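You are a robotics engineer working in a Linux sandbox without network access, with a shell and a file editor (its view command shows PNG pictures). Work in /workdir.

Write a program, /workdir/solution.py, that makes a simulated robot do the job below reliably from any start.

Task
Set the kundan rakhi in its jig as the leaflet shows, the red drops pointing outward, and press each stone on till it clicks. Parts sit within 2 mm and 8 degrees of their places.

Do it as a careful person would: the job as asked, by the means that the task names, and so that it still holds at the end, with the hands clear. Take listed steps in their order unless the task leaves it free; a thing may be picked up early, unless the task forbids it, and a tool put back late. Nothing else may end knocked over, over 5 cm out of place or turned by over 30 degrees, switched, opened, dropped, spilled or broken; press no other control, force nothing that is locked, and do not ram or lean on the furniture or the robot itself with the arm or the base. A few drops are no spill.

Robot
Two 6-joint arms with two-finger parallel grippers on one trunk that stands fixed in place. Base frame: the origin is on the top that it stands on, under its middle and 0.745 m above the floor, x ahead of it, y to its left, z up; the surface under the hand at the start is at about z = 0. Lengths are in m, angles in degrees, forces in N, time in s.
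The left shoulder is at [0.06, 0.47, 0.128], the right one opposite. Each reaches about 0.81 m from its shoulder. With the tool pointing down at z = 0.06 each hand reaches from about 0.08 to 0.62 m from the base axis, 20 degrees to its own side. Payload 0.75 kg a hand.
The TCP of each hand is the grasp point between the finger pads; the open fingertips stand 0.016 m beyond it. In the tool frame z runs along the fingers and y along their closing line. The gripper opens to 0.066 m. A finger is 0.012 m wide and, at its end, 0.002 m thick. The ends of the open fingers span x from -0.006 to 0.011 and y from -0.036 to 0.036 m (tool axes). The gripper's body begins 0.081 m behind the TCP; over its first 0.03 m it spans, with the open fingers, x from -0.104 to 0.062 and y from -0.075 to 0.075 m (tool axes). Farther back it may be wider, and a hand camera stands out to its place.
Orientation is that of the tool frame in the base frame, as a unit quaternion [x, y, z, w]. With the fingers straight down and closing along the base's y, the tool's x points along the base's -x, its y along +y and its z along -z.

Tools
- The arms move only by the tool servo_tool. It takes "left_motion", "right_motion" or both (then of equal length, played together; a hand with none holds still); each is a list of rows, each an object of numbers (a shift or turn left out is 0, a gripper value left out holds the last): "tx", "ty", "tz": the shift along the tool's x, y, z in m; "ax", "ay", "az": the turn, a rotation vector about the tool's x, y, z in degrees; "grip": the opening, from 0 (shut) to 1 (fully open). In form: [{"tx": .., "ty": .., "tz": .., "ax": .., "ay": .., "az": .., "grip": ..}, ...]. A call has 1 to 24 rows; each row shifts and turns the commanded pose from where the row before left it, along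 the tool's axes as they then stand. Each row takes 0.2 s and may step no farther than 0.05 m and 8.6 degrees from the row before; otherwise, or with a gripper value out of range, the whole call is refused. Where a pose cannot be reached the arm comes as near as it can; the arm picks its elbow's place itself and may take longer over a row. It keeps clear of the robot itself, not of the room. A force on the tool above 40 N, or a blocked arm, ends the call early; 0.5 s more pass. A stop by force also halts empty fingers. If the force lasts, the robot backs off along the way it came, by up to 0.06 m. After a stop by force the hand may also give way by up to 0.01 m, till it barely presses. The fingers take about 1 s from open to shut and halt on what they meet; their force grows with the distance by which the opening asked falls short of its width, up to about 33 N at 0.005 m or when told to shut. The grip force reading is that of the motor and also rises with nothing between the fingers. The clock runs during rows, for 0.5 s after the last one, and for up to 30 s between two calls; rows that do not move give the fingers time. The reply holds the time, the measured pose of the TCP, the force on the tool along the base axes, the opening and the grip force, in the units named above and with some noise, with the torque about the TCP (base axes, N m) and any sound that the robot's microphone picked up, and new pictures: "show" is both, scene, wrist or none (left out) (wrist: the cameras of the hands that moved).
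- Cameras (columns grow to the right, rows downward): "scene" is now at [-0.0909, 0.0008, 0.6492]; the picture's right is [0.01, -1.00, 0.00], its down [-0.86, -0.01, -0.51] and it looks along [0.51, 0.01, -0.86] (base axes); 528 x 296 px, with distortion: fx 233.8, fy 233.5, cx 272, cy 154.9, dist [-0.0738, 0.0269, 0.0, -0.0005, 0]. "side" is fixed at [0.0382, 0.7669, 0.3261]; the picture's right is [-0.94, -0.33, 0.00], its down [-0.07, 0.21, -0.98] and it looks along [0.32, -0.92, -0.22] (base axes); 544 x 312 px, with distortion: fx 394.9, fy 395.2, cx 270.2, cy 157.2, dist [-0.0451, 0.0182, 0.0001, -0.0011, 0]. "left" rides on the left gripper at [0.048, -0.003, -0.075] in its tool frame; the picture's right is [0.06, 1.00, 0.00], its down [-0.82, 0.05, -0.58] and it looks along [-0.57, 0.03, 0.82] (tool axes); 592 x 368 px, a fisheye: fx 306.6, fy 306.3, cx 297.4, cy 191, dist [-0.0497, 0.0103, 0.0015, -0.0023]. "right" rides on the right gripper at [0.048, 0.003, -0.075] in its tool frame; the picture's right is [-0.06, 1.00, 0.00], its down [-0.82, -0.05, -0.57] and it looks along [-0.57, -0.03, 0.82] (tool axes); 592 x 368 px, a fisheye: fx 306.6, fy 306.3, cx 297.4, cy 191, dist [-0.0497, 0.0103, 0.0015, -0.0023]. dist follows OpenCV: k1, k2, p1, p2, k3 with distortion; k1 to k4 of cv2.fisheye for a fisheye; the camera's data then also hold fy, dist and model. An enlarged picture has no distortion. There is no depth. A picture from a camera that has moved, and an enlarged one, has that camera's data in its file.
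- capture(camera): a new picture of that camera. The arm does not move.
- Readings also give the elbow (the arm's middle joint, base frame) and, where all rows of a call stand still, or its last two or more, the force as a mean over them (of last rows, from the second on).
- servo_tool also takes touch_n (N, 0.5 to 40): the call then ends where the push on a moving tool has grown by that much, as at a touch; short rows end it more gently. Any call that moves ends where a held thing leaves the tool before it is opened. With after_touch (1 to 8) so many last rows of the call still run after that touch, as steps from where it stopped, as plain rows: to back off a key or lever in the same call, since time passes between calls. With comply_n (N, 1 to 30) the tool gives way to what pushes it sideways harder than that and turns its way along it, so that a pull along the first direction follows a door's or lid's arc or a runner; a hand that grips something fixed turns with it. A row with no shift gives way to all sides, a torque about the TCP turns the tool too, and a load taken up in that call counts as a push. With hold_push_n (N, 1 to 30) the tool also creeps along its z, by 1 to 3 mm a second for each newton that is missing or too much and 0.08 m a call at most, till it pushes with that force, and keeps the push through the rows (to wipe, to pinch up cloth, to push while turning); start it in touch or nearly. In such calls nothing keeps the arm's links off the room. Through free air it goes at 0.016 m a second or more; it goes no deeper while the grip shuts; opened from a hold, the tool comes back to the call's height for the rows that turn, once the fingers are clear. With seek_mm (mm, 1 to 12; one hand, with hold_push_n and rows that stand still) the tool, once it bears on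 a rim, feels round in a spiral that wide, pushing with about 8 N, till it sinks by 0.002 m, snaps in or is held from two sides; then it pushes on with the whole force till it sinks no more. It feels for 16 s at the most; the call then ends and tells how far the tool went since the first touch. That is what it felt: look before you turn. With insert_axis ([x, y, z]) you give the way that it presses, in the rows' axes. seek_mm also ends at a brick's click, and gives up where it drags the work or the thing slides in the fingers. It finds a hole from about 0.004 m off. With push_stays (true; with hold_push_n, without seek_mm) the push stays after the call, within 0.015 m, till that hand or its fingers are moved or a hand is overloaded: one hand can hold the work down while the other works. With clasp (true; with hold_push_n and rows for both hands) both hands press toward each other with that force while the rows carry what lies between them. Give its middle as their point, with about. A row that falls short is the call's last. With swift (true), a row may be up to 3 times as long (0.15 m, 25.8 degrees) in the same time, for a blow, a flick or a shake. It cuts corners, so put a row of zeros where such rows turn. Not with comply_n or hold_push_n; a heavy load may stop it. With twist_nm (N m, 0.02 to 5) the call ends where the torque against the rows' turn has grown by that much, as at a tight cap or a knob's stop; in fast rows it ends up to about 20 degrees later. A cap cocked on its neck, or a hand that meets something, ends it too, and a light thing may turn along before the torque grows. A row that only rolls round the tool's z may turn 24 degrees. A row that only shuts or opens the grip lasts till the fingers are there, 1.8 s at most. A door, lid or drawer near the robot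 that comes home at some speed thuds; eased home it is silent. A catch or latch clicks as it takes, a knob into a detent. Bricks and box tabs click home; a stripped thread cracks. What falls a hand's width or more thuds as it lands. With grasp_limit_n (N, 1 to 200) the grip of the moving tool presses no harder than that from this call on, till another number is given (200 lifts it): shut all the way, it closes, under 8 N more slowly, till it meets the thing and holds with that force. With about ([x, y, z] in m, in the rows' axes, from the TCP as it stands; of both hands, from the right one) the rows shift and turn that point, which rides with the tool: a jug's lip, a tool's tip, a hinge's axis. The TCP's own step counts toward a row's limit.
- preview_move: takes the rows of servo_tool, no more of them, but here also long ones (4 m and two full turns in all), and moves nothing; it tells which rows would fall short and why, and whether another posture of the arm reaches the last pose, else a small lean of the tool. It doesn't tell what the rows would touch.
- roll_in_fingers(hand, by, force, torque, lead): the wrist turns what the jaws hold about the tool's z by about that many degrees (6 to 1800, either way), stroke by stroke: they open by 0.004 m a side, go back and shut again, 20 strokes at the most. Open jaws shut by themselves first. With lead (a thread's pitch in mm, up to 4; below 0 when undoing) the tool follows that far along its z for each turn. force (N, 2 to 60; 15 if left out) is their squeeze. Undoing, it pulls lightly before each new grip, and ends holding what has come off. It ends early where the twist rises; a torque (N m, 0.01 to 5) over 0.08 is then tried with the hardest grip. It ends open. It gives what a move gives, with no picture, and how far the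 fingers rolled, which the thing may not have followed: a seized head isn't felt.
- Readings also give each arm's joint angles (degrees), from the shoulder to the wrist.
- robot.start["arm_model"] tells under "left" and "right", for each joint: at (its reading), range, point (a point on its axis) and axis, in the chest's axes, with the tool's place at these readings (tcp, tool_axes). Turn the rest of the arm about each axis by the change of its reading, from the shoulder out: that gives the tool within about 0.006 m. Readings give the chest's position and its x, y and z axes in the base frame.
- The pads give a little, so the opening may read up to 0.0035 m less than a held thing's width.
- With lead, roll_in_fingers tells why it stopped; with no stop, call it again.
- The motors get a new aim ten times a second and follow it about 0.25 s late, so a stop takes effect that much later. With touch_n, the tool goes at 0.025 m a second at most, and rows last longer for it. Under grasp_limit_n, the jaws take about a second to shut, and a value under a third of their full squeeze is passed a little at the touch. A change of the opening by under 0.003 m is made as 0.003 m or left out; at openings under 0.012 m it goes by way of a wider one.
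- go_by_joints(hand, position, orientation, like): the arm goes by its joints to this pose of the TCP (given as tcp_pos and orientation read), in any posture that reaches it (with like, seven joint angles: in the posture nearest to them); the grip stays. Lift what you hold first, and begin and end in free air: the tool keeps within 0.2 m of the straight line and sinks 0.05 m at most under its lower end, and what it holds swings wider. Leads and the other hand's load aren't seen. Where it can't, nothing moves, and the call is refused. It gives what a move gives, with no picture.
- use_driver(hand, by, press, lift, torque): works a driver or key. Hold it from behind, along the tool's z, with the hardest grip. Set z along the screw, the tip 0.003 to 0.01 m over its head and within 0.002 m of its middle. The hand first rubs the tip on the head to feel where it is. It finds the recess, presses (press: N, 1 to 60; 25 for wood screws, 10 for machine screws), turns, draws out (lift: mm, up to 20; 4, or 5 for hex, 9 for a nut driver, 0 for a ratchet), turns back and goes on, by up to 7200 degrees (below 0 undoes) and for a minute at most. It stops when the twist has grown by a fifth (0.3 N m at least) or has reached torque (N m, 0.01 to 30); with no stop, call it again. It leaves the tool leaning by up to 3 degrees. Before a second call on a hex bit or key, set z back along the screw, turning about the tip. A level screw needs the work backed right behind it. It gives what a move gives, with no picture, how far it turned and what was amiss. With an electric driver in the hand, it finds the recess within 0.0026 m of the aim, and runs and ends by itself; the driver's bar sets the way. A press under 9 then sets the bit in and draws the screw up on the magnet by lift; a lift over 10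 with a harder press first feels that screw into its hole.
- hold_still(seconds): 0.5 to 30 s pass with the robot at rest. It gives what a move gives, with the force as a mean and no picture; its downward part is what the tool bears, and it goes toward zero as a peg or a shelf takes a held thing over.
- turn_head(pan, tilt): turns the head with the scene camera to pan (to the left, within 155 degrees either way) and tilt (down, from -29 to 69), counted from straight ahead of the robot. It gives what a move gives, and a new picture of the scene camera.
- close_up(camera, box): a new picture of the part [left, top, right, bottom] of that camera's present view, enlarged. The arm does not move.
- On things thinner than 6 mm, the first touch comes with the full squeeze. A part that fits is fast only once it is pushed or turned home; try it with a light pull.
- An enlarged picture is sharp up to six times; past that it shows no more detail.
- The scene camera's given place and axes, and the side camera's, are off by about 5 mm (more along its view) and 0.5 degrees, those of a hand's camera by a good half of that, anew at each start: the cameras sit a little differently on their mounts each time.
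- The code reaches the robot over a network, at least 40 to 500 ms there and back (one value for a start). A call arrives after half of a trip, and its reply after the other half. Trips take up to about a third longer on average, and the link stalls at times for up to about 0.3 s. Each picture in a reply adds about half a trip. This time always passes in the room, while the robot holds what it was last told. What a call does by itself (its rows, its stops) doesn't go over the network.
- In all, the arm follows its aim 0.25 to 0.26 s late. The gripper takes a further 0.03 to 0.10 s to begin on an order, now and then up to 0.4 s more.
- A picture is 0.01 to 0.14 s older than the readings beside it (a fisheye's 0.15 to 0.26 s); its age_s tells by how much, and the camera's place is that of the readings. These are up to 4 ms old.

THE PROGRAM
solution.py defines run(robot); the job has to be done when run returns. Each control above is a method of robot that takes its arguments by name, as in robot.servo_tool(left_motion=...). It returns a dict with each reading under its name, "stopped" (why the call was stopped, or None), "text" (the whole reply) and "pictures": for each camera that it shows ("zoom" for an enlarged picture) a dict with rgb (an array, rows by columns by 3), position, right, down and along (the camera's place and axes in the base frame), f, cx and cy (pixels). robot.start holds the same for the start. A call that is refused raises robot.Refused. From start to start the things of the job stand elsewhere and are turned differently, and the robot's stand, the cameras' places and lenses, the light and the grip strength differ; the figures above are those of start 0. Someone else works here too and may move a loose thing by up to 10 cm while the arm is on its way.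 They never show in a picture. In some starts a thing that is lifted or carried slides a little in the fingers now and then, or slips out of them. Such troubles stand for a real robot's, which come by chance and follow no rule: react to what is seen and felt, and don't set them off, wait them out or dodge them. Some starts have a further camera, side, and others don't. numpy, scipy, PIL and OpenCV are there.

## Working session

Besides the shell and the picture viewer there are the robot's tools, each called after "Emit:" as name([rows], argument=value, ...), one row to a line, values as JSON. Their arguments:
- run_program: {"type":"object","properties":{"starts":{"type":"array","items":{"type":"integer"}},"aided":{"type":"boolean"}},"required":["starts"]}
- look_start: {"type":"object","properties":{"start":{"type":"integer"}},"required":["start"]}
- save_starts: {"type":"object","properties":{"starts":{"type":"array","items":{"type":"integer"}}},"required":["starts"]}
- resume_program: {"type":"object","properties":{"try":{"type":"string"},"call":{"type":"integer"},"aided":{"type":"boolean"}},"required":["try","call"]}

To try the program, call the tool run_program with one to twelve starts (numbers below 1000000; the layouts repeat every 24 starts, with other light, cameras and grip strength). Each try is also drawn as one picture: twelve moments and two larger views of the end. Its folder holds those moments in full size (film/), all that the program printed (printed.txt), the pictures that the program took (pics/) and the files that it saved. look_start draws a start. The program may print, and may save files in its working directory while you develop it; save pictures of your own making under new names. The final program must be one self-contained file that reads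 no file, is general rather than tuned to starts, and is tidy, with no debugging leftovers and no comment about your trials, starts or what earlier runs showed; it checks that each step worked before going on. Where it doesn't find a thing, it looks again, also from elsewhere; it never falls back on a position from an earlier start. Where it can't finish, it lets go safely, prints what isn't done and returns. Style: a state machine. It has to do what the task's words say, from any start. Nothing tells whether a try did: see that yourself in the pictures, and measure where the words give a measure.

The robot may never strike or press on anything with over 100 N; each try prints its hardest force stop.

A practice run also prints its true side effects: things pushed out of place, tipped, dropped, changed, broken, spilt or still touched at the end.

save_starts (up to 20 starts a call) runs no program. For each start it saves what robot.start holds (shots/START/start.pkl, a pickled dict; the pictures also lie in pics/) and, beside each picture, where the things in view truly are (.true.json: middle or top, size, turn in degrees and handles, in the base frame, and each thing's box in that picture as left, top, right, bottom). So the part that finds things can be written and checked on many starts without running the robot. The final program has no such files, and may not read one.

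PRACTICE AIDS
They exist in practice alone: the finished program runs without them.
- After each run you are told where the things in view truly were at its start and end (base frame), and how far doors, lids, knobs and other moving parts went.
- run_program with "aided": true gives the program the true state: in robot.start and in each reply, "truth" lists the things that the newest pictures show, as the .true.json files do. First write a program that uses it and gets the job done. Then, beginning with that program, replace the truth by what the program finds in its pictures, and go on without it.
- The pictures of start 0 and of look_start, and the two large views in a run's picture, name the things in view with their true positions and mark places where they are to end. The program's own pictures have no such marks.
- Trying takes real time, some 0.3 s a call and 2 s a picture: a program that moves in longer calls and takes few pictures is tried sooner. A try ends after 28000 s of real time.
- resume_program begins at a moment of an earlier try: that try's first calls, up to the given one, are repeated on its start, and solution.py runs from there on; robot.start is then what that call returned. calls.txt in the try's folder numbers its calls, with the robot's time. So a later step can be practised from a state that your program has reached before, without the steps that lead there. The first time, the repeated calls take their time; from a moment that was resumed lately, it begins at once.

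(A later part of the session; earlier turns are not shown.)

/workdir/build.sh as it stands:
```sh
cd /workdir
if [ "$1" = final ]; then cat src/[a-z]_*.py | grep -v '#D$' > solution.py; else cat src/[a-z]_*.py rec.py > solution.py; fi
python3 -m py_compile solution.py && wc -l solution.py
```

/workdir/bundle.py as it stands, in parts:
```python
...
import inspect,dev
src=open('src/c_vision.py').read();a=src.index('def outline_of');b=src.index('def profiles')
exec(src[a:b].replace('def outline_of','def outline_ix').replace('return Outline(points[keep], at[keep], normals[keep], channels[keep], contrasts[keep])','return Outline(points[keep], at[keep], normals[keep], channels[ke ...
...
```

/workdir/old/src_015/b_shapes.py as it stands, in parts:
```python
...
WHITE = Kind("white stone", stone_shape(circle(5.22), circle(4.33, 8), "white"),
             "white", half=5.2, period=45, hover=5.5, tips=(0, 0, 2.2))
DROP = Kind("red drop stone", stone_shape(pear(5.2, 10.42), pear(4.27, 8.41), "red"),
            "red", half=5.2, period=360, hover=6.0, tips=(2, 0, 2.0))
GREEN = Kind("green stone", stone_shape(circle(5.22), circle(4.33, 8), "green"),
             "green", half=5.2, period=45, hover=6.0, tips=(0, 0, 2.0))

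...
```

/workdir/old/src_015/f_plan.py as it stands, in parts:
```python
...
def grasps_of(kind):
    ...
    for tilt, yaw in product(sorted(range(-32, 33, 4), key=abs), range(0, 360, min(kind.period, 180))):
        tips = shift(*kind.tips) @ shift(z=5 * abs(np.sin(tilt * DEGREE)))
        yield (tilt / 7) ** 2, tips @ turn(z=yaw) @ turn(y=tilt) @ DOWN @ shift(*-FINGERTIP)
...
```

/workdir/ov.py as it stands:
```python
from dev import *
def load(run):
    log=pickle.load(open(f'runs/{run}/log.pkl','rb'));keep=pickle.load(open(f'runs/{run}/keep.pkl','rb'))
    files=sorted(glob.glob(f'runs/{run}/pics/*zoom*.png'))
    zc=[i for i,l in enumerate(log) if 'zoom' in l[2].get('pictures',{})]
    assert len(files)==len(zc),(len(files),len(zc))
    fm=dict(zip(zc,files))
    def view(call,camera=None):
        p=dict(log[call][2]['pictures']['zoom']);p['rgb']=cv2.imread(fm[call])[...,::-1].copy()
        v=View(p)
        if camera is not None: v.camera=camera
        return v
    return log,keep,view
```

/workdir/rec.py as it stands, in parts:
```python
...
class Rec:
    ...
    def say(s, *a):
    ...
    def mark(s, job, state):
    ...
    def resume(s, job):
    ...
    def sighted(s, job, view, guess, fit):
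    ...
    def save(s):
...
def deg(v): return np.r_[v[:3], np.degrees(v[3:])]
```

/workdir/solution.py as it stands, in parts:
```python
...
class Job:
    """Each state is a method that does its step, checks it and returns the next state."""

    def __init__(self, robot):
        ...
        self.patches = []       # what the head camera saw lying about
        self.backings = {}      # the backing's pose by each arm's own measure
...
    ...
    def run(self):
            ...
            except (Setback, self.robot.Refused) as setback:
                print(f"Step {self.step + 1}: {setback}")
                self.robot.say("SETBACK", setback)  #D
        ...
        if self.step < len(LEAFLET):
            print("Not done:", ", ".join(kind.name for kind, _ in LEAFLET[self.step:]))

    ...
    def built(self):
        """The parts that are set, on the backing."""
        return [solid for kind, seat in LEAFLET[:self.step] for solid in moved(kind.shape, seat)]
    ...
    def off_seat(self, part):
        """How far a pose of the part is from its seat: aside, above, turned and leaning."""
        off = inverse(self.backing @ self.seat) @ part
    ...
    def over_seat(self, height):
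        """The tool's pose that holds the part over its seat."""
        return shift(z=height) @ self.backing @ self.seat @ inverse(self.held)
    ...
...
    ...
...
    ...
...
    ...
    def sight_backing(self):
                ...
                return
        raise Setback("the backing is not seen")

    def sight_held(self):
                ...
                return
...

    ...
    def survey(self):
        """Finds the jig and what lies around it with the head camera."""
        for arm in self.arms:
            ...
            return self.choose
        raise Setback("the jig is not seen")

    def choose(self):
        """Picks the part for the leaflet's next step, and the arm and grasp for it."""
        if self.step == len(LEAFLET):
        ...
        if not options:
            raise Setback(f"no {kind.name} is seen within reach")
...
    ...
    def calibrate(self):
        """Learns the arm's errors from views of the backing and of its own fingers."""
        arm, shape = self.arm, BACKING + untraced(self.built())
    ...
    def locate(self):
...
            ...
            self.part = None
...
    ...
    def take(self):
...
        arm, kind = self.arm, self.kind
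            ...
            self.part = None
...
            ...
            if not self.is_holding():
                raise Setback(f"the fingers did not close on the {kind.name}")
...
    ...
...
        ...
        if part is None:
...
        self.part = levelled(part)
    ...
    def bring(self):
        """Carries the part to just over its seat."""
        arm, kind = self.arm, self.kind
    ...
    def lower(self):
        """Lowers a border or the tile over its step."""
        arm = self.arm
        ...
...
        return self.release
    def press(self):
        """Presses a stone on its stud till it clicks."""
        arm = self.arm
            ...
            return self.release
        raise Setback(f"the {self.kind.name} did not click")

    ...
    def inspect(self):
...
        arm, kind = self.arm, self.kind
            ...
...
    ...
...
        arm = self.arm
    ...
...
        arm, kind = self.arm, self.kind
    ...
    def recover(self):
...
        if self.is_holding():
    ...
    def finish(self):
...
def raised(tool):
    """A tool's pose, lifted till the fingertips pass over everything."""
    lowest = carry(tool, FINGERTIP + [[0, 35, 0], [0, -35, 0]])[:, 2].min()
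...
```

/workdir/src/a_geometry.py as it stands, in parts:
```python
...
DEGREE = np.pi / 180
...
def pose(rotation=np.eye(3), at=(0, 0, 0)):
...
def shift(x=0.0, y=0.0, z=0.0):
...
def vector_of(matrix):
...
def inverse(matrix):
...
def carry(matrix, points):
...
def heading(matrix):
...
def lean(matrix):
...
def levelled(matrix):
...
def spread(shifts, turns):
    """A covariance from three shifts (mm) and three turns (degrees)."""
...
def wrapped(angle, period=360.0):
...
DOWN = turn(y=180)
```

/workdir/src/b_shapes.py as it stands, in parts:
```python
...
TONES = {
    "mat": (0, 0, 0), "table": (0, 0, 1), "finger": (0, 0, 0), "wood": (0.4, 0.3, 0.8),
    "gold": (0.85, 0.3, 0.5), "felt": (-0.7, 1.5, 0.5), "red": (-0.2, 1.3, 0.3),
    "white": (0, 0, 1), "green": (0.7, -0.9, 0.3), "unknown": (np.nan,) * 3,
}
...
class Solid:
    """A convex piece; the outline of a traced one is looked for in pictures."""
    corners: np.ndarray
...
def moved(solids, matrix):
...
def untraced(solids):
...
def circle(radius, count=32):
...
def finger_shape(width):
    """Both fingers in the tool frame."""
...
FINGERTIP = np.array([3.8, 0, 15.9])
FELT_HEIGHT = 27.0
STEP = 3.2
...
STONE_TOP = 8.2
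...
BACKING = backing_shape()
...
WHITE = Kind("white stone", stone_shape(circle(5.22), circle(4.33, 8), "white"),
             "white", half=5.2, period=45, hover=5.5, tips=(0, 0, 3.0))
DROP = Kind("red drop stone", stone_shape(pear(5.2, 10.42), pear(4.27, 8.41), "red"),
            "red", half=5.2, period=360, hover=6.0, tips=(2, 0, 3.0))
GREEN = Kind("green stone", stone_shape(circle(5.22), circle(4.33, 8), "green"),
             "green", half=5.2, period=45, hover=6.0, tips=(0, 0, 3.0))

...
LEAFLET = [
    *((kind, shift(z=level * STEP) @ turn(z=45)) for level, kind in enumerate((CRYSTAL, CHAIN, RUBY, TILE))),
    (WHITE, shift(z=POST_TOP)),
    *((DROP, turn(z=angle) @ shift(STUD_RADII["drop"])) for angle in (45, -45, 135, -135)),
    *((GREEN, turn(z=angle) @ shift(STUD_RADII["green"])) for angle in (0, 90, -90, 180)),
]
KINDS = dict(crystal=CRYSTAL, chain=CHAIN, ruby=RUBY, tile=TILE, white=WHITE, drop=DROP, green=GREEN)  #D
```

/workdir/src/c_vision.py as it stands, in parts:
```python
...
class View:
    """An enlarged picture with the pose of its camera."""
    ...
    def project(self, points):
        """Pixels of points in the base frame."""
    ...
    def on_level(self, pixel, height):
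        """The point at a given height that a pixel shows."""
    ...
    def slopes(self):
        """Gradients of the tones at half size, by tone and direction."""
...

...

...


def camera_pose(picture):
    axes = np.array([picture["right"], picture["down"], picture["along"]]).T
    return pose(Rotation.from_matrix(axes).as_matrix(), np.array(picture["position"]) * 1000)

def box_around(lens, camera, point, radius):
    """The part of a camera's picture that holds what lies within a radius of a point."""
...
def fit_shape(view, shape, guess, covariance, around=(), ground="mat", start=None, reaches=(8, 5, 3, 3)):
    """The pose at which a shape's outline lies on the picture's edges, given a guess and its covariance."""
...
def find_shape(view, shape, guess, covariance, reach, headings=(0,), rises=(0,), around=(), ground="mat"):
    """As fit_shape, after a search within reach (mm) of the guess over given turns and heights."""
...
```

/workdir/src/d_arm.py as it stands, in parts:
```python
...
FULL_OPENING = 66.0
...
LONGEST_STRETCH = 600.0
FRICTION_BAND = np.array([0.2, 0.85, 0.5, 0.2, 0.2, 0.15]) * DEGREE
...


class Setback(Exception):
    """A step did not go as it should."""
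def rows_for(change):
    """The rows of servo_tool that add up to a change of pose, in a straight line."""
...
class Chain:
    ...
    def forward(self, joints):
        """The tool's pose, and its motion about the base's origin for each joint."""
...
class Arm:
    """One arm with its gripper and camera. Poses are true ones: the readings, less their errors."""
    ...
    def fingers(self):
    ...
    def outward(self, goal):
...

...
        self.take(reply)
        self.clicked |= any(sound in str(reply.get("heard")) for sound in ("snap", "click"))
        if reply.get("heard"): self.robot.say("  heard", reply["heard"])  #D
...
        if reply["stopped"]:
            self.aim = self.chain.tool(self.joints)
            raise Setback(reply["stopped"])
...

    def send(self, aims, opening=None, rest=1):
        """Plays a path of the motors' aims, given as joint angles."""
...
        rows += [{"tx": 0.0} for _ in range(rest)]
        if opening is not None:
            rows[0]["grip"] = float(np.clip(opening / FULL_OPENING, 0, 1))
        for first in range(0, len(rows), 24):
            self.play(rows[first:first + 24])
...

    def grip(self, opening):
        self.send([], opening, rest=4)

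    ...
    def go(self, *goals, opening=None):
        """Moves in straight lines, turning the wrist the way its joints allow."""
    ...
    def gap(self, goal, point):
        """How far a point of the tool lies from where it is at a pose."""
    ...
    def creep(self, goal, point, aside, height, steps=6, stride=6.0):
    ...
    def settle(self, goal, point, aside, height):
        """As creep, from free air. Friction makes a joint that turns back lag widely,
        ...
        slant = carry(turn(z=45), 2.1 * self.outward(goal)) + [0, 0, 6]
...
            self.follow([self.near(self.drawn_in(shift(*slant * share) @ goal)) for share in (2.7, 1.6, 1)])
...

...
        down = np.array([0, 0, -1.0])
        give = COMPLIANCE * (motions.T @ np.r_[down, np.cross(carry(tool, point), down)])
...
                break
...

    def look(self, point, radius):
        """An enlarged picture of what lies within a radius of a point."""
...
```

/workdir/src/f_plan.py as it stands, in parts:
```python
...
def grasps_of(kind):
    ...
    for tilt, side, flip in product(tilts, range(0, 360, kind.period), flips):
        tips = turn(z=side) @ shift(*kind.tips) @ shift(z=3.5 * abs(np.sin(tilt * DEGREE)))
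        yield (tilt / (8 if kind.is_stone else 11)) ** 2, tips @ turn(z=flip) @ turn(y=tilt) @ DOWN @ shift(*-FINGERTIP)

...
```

```bash
cd /workdir && python3 - <<'E'
def sub(path,a,b,count=1):
    s=open(path).read(); assert a in s,(path,a); open(path,'w').write(s.replace(a,b,count))
def between(path,a,b,new):
    s=open(path).read(); i=s.index(a); j=s.index(b,i); open(path,'w').write(s[:i]+new+s[j:])
B='src/b_shapes.py'
sub(B,'hover=5.5, tips=(0, 0, 2.2))','hover=5.5, tips=(0, 0, 3.0))')
sub(B,'tips=(2, 0, 2.0))','tips=(2, 0, 3.0))')
sub(B,'hover=6.0, tips=(0, 0, 2.0))','hover=6.0, tips=(0, 0, 3.0))')
sub('src/f_plan.py','(tilt / 8) ** 2','(tilt / (8 if kind.is_stone else 11)) ** 2')
sub('src/f_plan.py','shift(z=5 * abs(np.sin(tilt * DEGREE)))','shift(z=3.5 * abs(np.sin(tilt * DEGREE)))')
D='src/d_arm.py'
sub(D,'FRICTION_BAND = np.array([0.2, 0.85, 0.5, 0.2, 0.2, 0.15]) * DEGREE\n','FRICTION_BAND = np.array([0.2, 0.85, 0.5, 0.2, 0.2, 0.15]) * DEGREE\nCOMPLIANCE = 1 / np.array([43e3, 200e3, 180e3, 10.4e3, 37.1e3, 10.4e3])     # radians per N mm\n')
between(D,'    def play(self','    def grip(self','''    def send(self, aims, opening=None, rest=1):
        """Plays a path of the motors' aims, given as joint angles."""
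        rows = []
        for after in map(self.chain.tool, aims):
            rows += rows_for(inverse(self.aim) @ after) if rows == [] else rows_for(inverse(last) @ after)
            last = after
        rows += [{"tx": 0.0} for _ in range(rest)]
        if opening is not None:
            rows[0]["grip"] = float(np.clip(opening / FULL_OPENING, 0, 1))
        for first in range(0, len(rows), 24):
            self.play(rows[first:first + 24])

''')
between(D,'    def send(self','    def grip(self','''    def play(self, rows):
        reply = self.robot.servo_tool(**{self.side + "_motion": rows})
        self.take(reply)
        self.clicked |= any(sound in str(reply.get("heard")) for sound in ("snap", "click"))
        if reply.get("heard"): self.robot.say("  heard", reply["heard"])  #D
        if "leant" in reply["text"]: self.robot.say("  LEANT")  #D
        if reply["stopped"]:
            self.aim = self.chain.tool(self.joints)
            raise Setback(reply["stopped"])
        if "out of reach" in reply["text"]:
            self.aim = self.chain.tool(self.joints + self.sag)
            raise Setback("the arm fell short")

    def send(self, aims, opening=None, rest=1):
        """Plays a path of the motors' aims, given as joint angles."""
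        poses = [self.aim, *map(self.chain.tool, aims)]
        rows = [row for before, after in zip(poses, poses[1:]) for row in rows_for(inverse(before) @ after)]
        rows += [{"tx": 0.0} for _ in range(rest)]
        if opening is not None:
            rows[0]["grip"] = float(np.clip(opening / FULL_OPENING, 0, 1))
        for first in range(0, len(rows), 24):
            self.play(rows[first:first + 24])
        self.aim = poses[-1]

''')
sub(D,'for slack in (1, 1.3, 1.8, 2.5):','for slack in (1, 1.3, 1.6, 2, 2.5, 3, 3.5):')
between(D,'    def feel_in(self','    def look(self','''    def push_till_click(self, point, most):
        """Pushes down at a point of the tool, harder and harder, and then eases off without lifting."""
        tool, motions = self.chain.forward(self.joints + self.offsets)
        down = np.array([0, 0, -1.0])
        give = COMPLIANCE * (motions.T @ np.r_[down, np.cross(carry(tool, point), down)])
        start = self.joints + self.sag
        for force in range(6, most + 7, 3):
            if self.clicked or self.push > most - 3:
                break
            self.send([start + give * force])
            self.robot.say("     push", force, carry(self.tool, point) - carry(tool, point), self.push)  #D
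        self.send([self.joints + self.sag + give * 2])
        self.robot.say("     eased", carry(self.tool, point) - carry(tool, point), self.push)  #D

''')
V='src/c_vision.py'
sub(V,'''

def camera_pose(picture):''','''
    def ignore(self, solid):
        """Keeps searches off a solid."""
        hull = cv2.convexHull(np.round(self.project(solid.corners) / 2).astype(np.int32))
        mask = cv2.fillConvexPoly(np.zeros(self.slopes.shape[2:], np.uint8), hull, 1)
        self.slopes[..., cv2.dilate(mask, np.ones((7, 7))) > 0] = 0

    def gem_of(self, stone):
        """The colour of the gem of a stone at a pose."""
        pixels = self.project(carry(stone, np.c_[circle(2.8), np.full(32, 7)]))
        x, y = np.clip(np.round(pixels), 0, self.size - 1).astype(int).T
        tone = np.median(self.tone[y, x, :2], 0)
        return min(("white", "red", "green"), key=lambda gem: np.linalg.norm(tone - TONES[gem][:2]))


def camera_pose(picture):''')
E
cat > src/g_job.py <<'E'


# -------------------------------------------------------------- state machine

# Heights over the backing's felt.
ON_POST, ON_MAT, ON_TABLE = -7.0, -17.0, -27.0
TRAVEL_HEIGHT = 42.0

CHART_HEIGHT = 19.0
HEAD_TURNS = ((0, 57), (35, 57), (-35, 57), (0, 40), (0, 69), (70, 57), (-70, 57))
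JIG_WIDTH = 100.0
GOOD_SUPPORT = 0.45
CLEAR_SUPPORT = 0.66
MOST_SETBACKS = 12


class Job:
    """Each state is a method that does its step, checks it and returns the next state."""

    def __init__(self, robot):
        self.robot = robot
        self.arms = [Arm(robot, side) for side in ("left", "right")]
        self.arm = None
        self.jig = None
        self.patches = []       # what the head camera saw lying about
        self.backings = {}      # the backing's pose by each arm's own measure
        self.begin(0)

    def begin(self, step):
        self.step = step        # the leaflet's step that is being done
        self.setbacks = 0
        self.refuted = []       # places where the part has been looked for in vain
        self.part = None        # the part's pose where it lies, or lay last
        self.grasp = None       # the tool's pose on the part, as planned
        self.held = None        # the part's pose in the tool frame, while it is held
        self.seat = None        # the part's pose on the backing
        self.tries = 0          # how often it has been brought there in this grip
        self.placed = False     # whether it has been let go there
        self.tamps = 0

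    def run(self):
        state = self.survey
        state = self.robot.resume(self) or state  #D
        while state and self.setbacks < MOST_SETBACKS + 3:
            self.robot.mark(self, state)  #D
            try:
                state = state()
            except (Setback, self.robot.Refused) as setback:
                print(f"Step {self.step + 1}: {setback}")
                self.robot.say("SETBACK", setback)  #D
                self.setbacks += 1
                state = self.recover if self.setbacks < MOST_SETBACKS and self.step < len(LEAFLET) else self.finish
        if self.step < len(LEAFLET):
            print("Not done:", ", ".join(kind.name for kind, _ in LEAFLET[self.step:]))

    @property
    def kind(self):
        return LEAFLET[self.step][0]

    @property
    def backing(self):
        return self.backing_for(self.arm)

    def backing_for(self, arm):
        return self.backings.get(arm, shift(*self.jig[:2], FELT_HEIGHT))

    def built(self):
        """The parts that are set, on the backing."""
        return [solid for kind, seat in LEAFLET[:self.step] for solid in moved(kind.shape, seat)]

    def rakhi(self):
        return moved(BACKING + self.built(), self.backing)

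    def is_holding(self):
        return self.held is not None and abs(self.arm.width + 1.2 - 2 * self.kind.half) < 2

    def off_seat(self, part):
        """How far a pose of the part is from its seat: aside, above, turned and leaning."""
        off = inverse(self.backing @ self.seat) @ part
        return np.hypot(*off[:2, 3]), off[2, 3], abs(wrapped(heading(off), self.kind.period)), lean(off)

    def over_seat(self, height):
        """The tool's pose that holds the part over its seat."""
        return shift(z=height) @ self.backing @ self.seat @ inverse(self.held)

    # Moves and looks that several states share.

    def travel(self, goal, opening=None):
        self.arm.go(raised(self.arm.tool), raised(goal), goal, opening=opening)

    def reach(self, goal, opening=None):
        """Goes straight to a pose if it is close by, and over the top if not."""
        if np.linalg.norm((goal - self.arm.tool)[:2, 3]) > 20 or abs(heading(inverse(self.arm.tool) @ goal)) > 15:
            self.travel(goal, opening)
        else:
            self.arm.go(goal, opening=opening)

    def let_go(self):
        arm = self.arm
        arm.grip(2 * self.kind.half + (6 if self.kind.is_stone else 3.6))
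        self.part, self.held = levelled(arm.tool @ self.held), None
        arm.go(shift(z=20) @ arm.tool)
        arm.grip(2 * self.kind.half + 25)

    def sight(self, shape, guess, radius, uncertainty, reach, around=(), **search):
        view = self.arm.look(guess[:3, 3], radius + reach)
        fit = find_shape(view, shape, guess, uncertainty, reach, around=[*self.arm.fingers(), *around], **search)
        self.robot.sighted(self, view, guess, fit)  #D
        return view, fit

    def sight_part(self, guess, uncertainty, reach, **search):
        """The part's pose close to a guess, or None. A picture tells distance poorly, so the guess has a say."""
        view, fit = self.sight(self.kind.shape, guess, 1.5 * self.kind.half + 3, uncertainty, reach,
                               self.rakhi(), **search)
        ray = guess[:3, 3] - view.camera[:3, 3]
        nearer = ray * (ray @ (guess - fit.pose)[:3, 3]) / (ray @ ray)
        nearer *= min(0.5, 0.8 / max(np.linalg.norm(nearer), 1e-6))
        return shift(*nearer) @ fit.pose if fit.support > GOOD_SUPPORT else None

    def find_part(self, reach, levels):
        """The pose of the part within reach of where it is thought to be, at one of some levels, or None."""
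        kind, fits = self.kind, []
        view = self.arm.look(self.part[:3, 3], 1.5 * kind.half + 3 + reach)
        for solid in moved(self.built(), self.backing):
            view.ignore(solid)
        for level in levels:
            middle = view.on_level(view.project(self.part[:3, 3]), self.backing[2, 3] + level)
            guess, tilt = pose(self.part[:3, :3], middle), 0.5 if level < -5 else 5
            fit = find_shape(view, kind.shape, guess, spread(reach, (tilt, tilt, 90)), reach,
                             range(0, kind.period, 15 if kind.is_stone else 6), around=self.arm.fingers())
            self.robot.sighted(self, view, guess, fit)  #D
            if fit.support > GOOD_SUPPORT and (not kind.is_stone or view.gem_of(fit.pose) == kind.surface):
                fits.append(fit)
                if fit.support > CLEAR_SUPPORT:
                    break
        return levelled(max(fits, key=lambda fit: fit.support).pose) if fits else None

    def sight_backing(self):
        in_hand = [] if self.held is None else moved(self.kind.shape, self.arm.tool @ self.held)
        for scale in (1, 3):
            _, fit = self.sight(BACKING + untraced(self.built()), levelled(self.backing), 50,
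                                spread(1.5, (0.4, 0.4, 2)) * scale ** 2, 5 * scale, in_hand,
                                headings=np.array([0, -2, 2, -4, 4]) * scale, rises=(0,) if scale == 1 else (0, 3))
            if fit.support > GOOD_SUPPORT:
                self.backings[self.arm] = fit.pose
                return
        raise Setback("the backing is not seen")

    def sight_held(self):
        for scale in (1, 3):
            part = self.sight_part(self.arm.tool @ self.held, spread(1, 2) * scale ** 2, 3 * scale)
            if part is not None:
                self.held = inverse(self.arm.tool) @ part
                return
        raise Setback(f"the {self.kind.name} is not seen in the fingers")

    def scene_view(self, box):
        return View(self.robot.close_up(camera="scene", box=box)["pictures"]["zoom"])

    # The states.

    def survey(self):
        """Finds the jig and what lies around it with the head camera."""
        for arm in self.arms:
            park(arm)
        for pan, tilt in HEAD_TURNS:
            lens = self.robot.turn_head(pan=pan, tilt=tilt)["pictures"]["scene"]
            whole = self.scene_view([0, 0, *lens["rgb"].shape[1::-1]])
            jig = jig_among(patches_on([whole], (300, 0, CHART_HEIGHT), 600, 3))
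            if jig is None:
                continue
            views = [self.scene_view(box_around(lens, camera_pose(lens), jig.middle + [x, y, 0], 115))
                     for x, y in product((-60, 110), (-150, 150))]
            self.patches = patches_on(views, jig.middle, 350, 1)
            self.jig = (jig_among(self.patches) or jig).middle
            self.robot.say("  jig", self.jig, len(self.patches))  #D
            return self.choose
        raise Setback("the jig is not seen")

    def choose(self):
        """Picks the part for the leaflet's next step, and the arm and grasp for it."""
        if self.step == len(LEAFLET):
            return self.finish
        kind, seat = LEAFLET[self.step]
        options = []
        for patch in sorted(self.patches, key=lambda patch: patch.doubt(2 * kind.half, kind.surface)):
            doubt = patch.doubt(2 * kind.half, kind.surface)
            if options and doubt > options[0][1] + 3:
                break
            for arm in self.arms:
                backing = self.backing_for(arm)
                part = shift(*(patch.middle - self.jig)[:2], ON_POST) @ levelled(backing)
                cost, grasp = best_grasp(arm, kind, part, seat, backing)
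                if grasp is not None and all(np.hypot(*(part - other)[:2, 3]) > 20 for other in self.refuted):
                    options.append((cost + 2 * (arm is not self.arm), doubt, arm, part, grasp))
        if not options:
            raise Setback(f"no {kind.name} is seen within reach")
        cost, doubt, arm, part, grasp = min(options, key=lambda option: option[0])
        self.robot.say("  plan", arm.side, round(cost, 1), round(doubt, 1), part[:3, 3], "tilt", round(180 - lean(grasp)))  #D
        if self.arm not in (None, arm):
            park(self.arm)
        self.arm = arm
        if arm not in self.backings:
            return self.calibrate
        self.part, self.grasp = part, grasp
        return self.locate

    def calibrate(self):
        """Learns the arm's errors from views of the backing and of its own fingers."""
        arm, shape = self.arm, BACKING + untraced(self.built())
        calibration = Calibration(arm, self.backing)
        views = varied_views(arm, self.backing, 10)
        for tool in views:
            self.travel(shift(*calibration.backing[:3, 3] - calibration.first[:3, 3]) @ tool, FULL_OPENING)
            if calibration.sightings:
                view, fit = self.sight(shape, calibration.backing, 52, spread(5, 3), 10,
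                                       headings=(-2, 0, 2), rises=(-4, 0, 4))
            else:
                view, fit = self.sight(shape, calibration.backing, 50, spread(15, 6), 30,
                                       headings=range(-42, 43, 6), rises=range(-18, 19, 6))
                fit = fit_shape(view, shape, fit.pose, spread(15, 6), arm.fingers(), reaches=(14, 8, 5, 3, 3))
            if fit.support > GOOD_SUPPORT:
                calibration.add(view, fit)
        if len(calibration.sightings) < 5:
            raise Setback("the backing is not seen")
        ray = FINGERTIP - arm.mount[:3, 3]
        self.travel(pose(views[0][:3, :3], calibration.backing[:3, 3]) @ shift(*-FINGERTIP - 0.55 * ray))
        for opening in (45, 30):
            arm.grip(opening)
            view = arm.look(carry(arm.tool, FINGERTIP), 32)
            fit = find_shape(view, finger_shape(arm.width), arm.tool, spread(4, 0.4), 10,
                             rises=(-6, -3, 0, 3, 6), around=moved(shape, calibration.backing))
            self.robot.say("   fingers", deg(vector_of(inverse(arm.tool) @ fit.pose)), round(fit.support, 2), fit.edges)  #D
            if fit.support > GOOD_SUPPORT:
                calibration.add(view, fit, of_fingers=True)
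        self.backings[arm] = calibration.backing
        self.robot.say("  offsets", np.degrees(arm.offsets), "mount", deg(vector_of(inverse(arm.given_mount) @ arm.mount)), "B", deg(vector_of(self.backing)))  #D
        return self.choose

    def locate(self):
        """Finds the part with the hand camera: on its post, or else anywhere about that place."""
        arm, kind, place = self.arm, self.kind, self.part
        self.travel(shift(z=35) @ place @ self.grasp, 2 * kind.half + 14)
        part = self.find_part(18, [ON_POST])
        if part is None:
            arm.go(shift(z=50) @ arm.tool, opening=FULL_OPENING)
            part = self.find_part(50, [ON_MAT, 0, ON_POST, STEP, 2 * STEP, 3 * STEP, ON_TABLE])
        if part is None:
            self.refuted.append(place)
            self.part = None
            raise Setback(f"the {kind.name} is not where it was thought to be")
        self.part = part
        return self.take

    def take(self):
        """Grips the part at the right height."""
        arm, kind = self.arm, self.kind
        _, grasp = best_grasp(arm, kind, self.part, LEAFLET[self.step][1], self.backing)
        if grasp is None:
            self.part = None
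            raise Setback(f"the {kind.name} is out of this arm's reach")
        self.grasp = grasp
        self.reach(shift(z=14) @ self.part @ grasp, 2 * kind.half + 14)
        for slack in (0, 0.2, 0.5, 1, np.inf):
            self.correct_part()
            arm.settle(self.part @ grasp, FINGERTIP, aside=0.9, height=0.5)
            self.correct_part()
            self.held, self.tries, arm.clicked = inverse(grasp), 0, False
            arm.grip(0)
            if not self.is_holding():
                raise Setback(f"the fingers did not close on the {kind.name}")
            sunk = -arm.gap(self.part @ grasp, FINGERTIP)[2]
            self.robot.say("   width", round(arm.width - 2 * kind.half, 1), "sunk", round(sunk, 1))  #D
            if -0.7 - slack < sunk < 1.3 + slack:
                break
            self.let_go_in_place()
        self.held = inverse(arm.tool) @ self.part
        self.held[1, 3] = 0
        taken = self.part[:2, 3] - self.backing[:2, 3] + self.jig[:2]
        self.patches = [patch for patch in self.patches if np.hypot(*patch.middle[:2] - taken) > 20]
        return self.bring

    def correct_part(self):
        part = self.sight_part(self.part, spread(2, (0.5, 0.5, 3)), 3)
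        if part is None:
            raise Setback(f"the {self.kind.name} is not between the fingers")
        self.part = levelled(part)

    def let_go_in_place(self):
        self.arm.grip(2 * self.kind.half + 14)
        self.held = None

    def bring(self):
        """Carries the part to just over its seat."""
        arm, kind = self.arm, self.kind
        self.tries += 1
        arm.go(shift(z=12) @ arm.tool)
        _, self.seat = best_seat(arm, kind, LEAFLET[self.step][1], inverse(self.held), self.backing)
        self.reach(self.over_seat(kind.hover + 12))
        self.sight_held()
        self.sight_backing()
        arm.settle(self.over_seat(kind.hover), self.held[:3, 3], aside=0.6, height=1.0)
        self.robot.say("   hover", self.off_seat_now())  #D
        return self.press if kind.is_stone else self.lower

    def off_seat_now(self):  #D
        return deg(vector_of(inverse(self.backing @ self.seat) @ self.arm.tool @ self.held))  #D

    def lower(self):
        """Lowers a border or the tile over its step."""
        arm = self.arm
        arm.creep(self.over_seat(1.5), self.held[:3, 3], aside=0.7, height=0.7, steps=10, stride=3.0)
        self.robot.say("   lowered", self.off_seat_now(), arm.push)  #D
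        aside, above, _, _ = self.off_seat(arm.tool @ self.held)
        if above > 4 or aside > (0.9 if above > 2.6 else 2):
            raise Setback(f"the {self.kind.name} does not go over its step")
        return self.release

    def press(self):
        """Presses a stone on its stud till it clicks."""
        arm = self.arm
        arm.creep(self.over_seat(1.0), self.held[:3, 3], aside=1.5, height=1.0, steps=8, stride=3.0)
        self.robot.say("   lowered", self.off_seat_now(), arm.push)  #D
        arm.push_till_click(self.held[:3, 3], most=22)
        aside, above, _, _ = self.off_seat(arm.tool @ self.held)
        if arm.clicked or self.tries > 1 and aside < 3 and above < 2:
            return self.release
        raise Setback(f"the {self.kind.name} did not click")

    def release(self):
        self.placed = True
        self.let_go()
        return self.inspect

    def inspect(self):
        """Checks that the part sits in its place, and that a stone has clicked."""
        arm, kind = self.arm, self.kind
        if self.setbacks or self.tamps:
            self.reach(shift(z=20 + 3 * self.setbacks) @ self.backing @ self.seat @ self.grasp, 2 * kind.half + 25)
        self.sight_backing()
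        part = self.sight_part(self.backing @ self.seat, spread(2, (2, 2, 5)), 4)
        aside, above, turned, leaning = (np.inf,) * 4 if part is None else self.off_seat(part)
        self.robot.say("   SEATED", np.array([aside, above, turned, leaning]))  #D
        if kind.is_stone:
            if not arm.clicked and aside < 2 and self.tamps < 2:
                return self.tamp
            sits = arm.clicked or aside < 2 and above < 1.2
        else:
            sits = aside < 1.8 and above < 1.2 and turned < 7 and leaning < 3.5
        if not sits:
            self.placed, self.tamps = False, 0
            self.part = self.part if part is None else levelled(part)
            raise Setback(f"the {kind.name} does not sit in its place")
        self.begin(self.step + 1)
        return self.choose

    def tamp(self):
        """Presses a stone that sits loose on its stud with the fingertips."""
        arm = self.arm
        self.tamps += 1
        top = carry(self.backing @ self.seat, (0, 0, STONE_TOP + 1))
        goal = pose(arm.tool[:3, :3], top) @ shift(*-FINGERTIP)
        arm.grip(0)
        arm.settle(shift(z=4) @ goal, FINGERTIP, aside=0.6, height=1.0)
        arm.creep(goal, FINGERTIP, aside=1.5, height=0.7, steps=8, stride=3.0)
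        arm.push_till_click(FINGERTIP, most=29)
        arm.go(shift(z=15) @ arm.tool)
        return self.inspect

    def put_down(self):
        """Lays the part on the mat beside the jig, to take it anew."""
        arm, kind = self.arm, self.kind
        way = -arm.outward(self.backing)
        spot = self.backing[:3, 3] + way * (JIG_WIDTH / 2 + 1.5 * kind.half + 15) + [0, 0, ON_MAT + 1.5]
        goal = pose(levelled(arm.tool @ self.held)[:3, :3], spot) @ self.grasp
        self.travel(shift(z=14) @ goal)
        arm.settle(goal, FINGERTIP, aside=3, height=1.0)
        self.let_go()
        return self.locate if self.setbacks < MOST_SETBACKS else self.finish

    def recover(self):
        """Gets the hand clear after a setback and takes the step up again from where it stands."""
        if self.is_holding():
            if self.arm.clicked or self.placed:
                return self.release
            return self.bring if self.tries < 4 else self.put_down
        if self.held is not None:
            self.let_go()
            self.part[2, 3] = min(self.part[2, 3], self.backing[2, 3])
        if self.placed:
            return self.inspect
        return self.survey if self.part is None else self.locate

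    def finish(self):
        """Lets go of what is still held and takes the hands clear."""
        if self.is_holding() and not self.arm.clicked and self.setbacks <= MOST_SETBACKS:
            return self.put_down
        if self.held is not None:
            self.let_go()
        for arm in self.arms:
            park(arm)
        return None


def raised(tool):
    """A tool's pose, lifted till the fingertips pass over everything."""
    lowest = carry(tool, FINGERTIP + [[0, 35, 0], [0, -35, 0]])[:, 2].min()
    return shift(z=max(FELT_HEIGHT + TRAVEL_HEIGHT - lowest, 0)) @ tool


def park(arm):
    place = shift(*arm.chain.shoulder + [270, 0, 130]) @ DOWN
    if np.linalg.norm(arm.tool[:3, 3] - place[:3, 3]) > 30:
        arm.go(shift(z=max(130 - arm.tool[2, 3], 0)) @ arm.tool, place)


def jig_among(patches):
    jig = min(patches, key=lambda patch: patch.doubt(JIG_WIDTH, "red"), default=None)
    return jig if jig and jig.doubt(JIG_WIDTH, "red") < 5 else None


def run(robot):
    robot = Rec(robot)  #D
    try: Job(robot).run()  #D
    finally: robot.save()  #D
    return  #D
    Job(robot).run()
E
sh build.sh; cat > t1.py <<'E'
from ov import *
for run in ('018_start13','018_start0','018_start3'):
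    log,keep,view=load(run)
    for k in keep:
        if k['tag']!='locate': continue
        kind=[K for K in KINDS.values() if K.name==k['kind']][0]
        v=view(k['call'],k['camera']);t=time.time()
        f=find_shape(v,kind.shape,k['guess'],spread(18,(.5,.5,90)),18,range(0,kind.period,15 if kind.is_stone else 6),around=moved(finger_shape(k['width']),k['tool']))
        print(run[4:],kind.name,(f.pose-k['pose'])[:3,3],round(f.support,2),round(k['support'],2),v.gem_of(f.pose) if kind.is_stone else '',round(time.time()-t,1))
E
python3 t1.py
```

```text
1357 solution.py
start13 crystal border [-0.   -0.   -0.01] 0.51 0.51  0.2
start13 ball chain border [-0.74 -4.    5.36] 0.71 0.62  0.4
start0 crystal border [-0.   -0.    0.01] 0.67 0.66  0.1
start0 ball chain border [-0.02  0.    0.01] 0.64 0.63  0.3
start0 ruby border [-0.01 -0.    0.02] 0.83 0.82  0.1
start0 centre tile [-0.  0.  0.] 0.8 0.8  0.2
start0 white stone [ 0.  0. -0.] 0.85 0.85 white 0.0
start0 red drop stone [-0. -0.  0.] 0.92 0.92 red 0.2
start0 red drop stone [ 0.01  0.   -0.06] 0.72 0.71 red 0.2
start0 red drop stone [-0. -0.  0.] 0.67 0.67 red 0.2
start0 red drop stone [-0.01 -0.   -0.01] 0.81 0.81 red 0.2
start0 green stone [-0.    0.    0.01] 0.89 0.88 green 0.0
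start0 green stone [-0.   -0.    0.01] 0.53 0.52 green 0.0
start0 green stone [-0.01 -0.01  0.04] 0.82 0.81 green 0.0
start3 crystal border [-0. -0.  0.] 0.71 0.71  0.1
start3 ball chain border [ 0.  0. -0.] 0.67 0.66  0.2
start3 ruby border [ 0.    0.   -0.01] 0.75 0.75  0.1
start3 centre tile [0. 0. 0.] 0.95 0.95  0.2
start3 white stone [ 0.01  0.   -0.01] 0.84 0.85 white 0.0
start3 red drop stone [-0.  0.  0.] 0.92 0.92 red 0.2
start3 red drop stone [-0.   -0.    0.01] 0.75 0.75 red 0.2
start3 red drop stone [-0.    0.   -0.02] 0.73 0.74 red 0.2
start3 red drop stone [ 0.01 -0.    0.01] 0.8 0.8 red 0.2
start3 green stone [ 0. -0. -0.] 0.87 0.87 green 0.0
start3 green stone [-0.01 -0.    0.02] 0.53 0.53 green 0.0
start3 green stone [-0.   -0.    0.01] 0.81 0.81 green 0.0
start3 green stone [ 0.  0. -0.] 0.65 0.65 green 0.0
```

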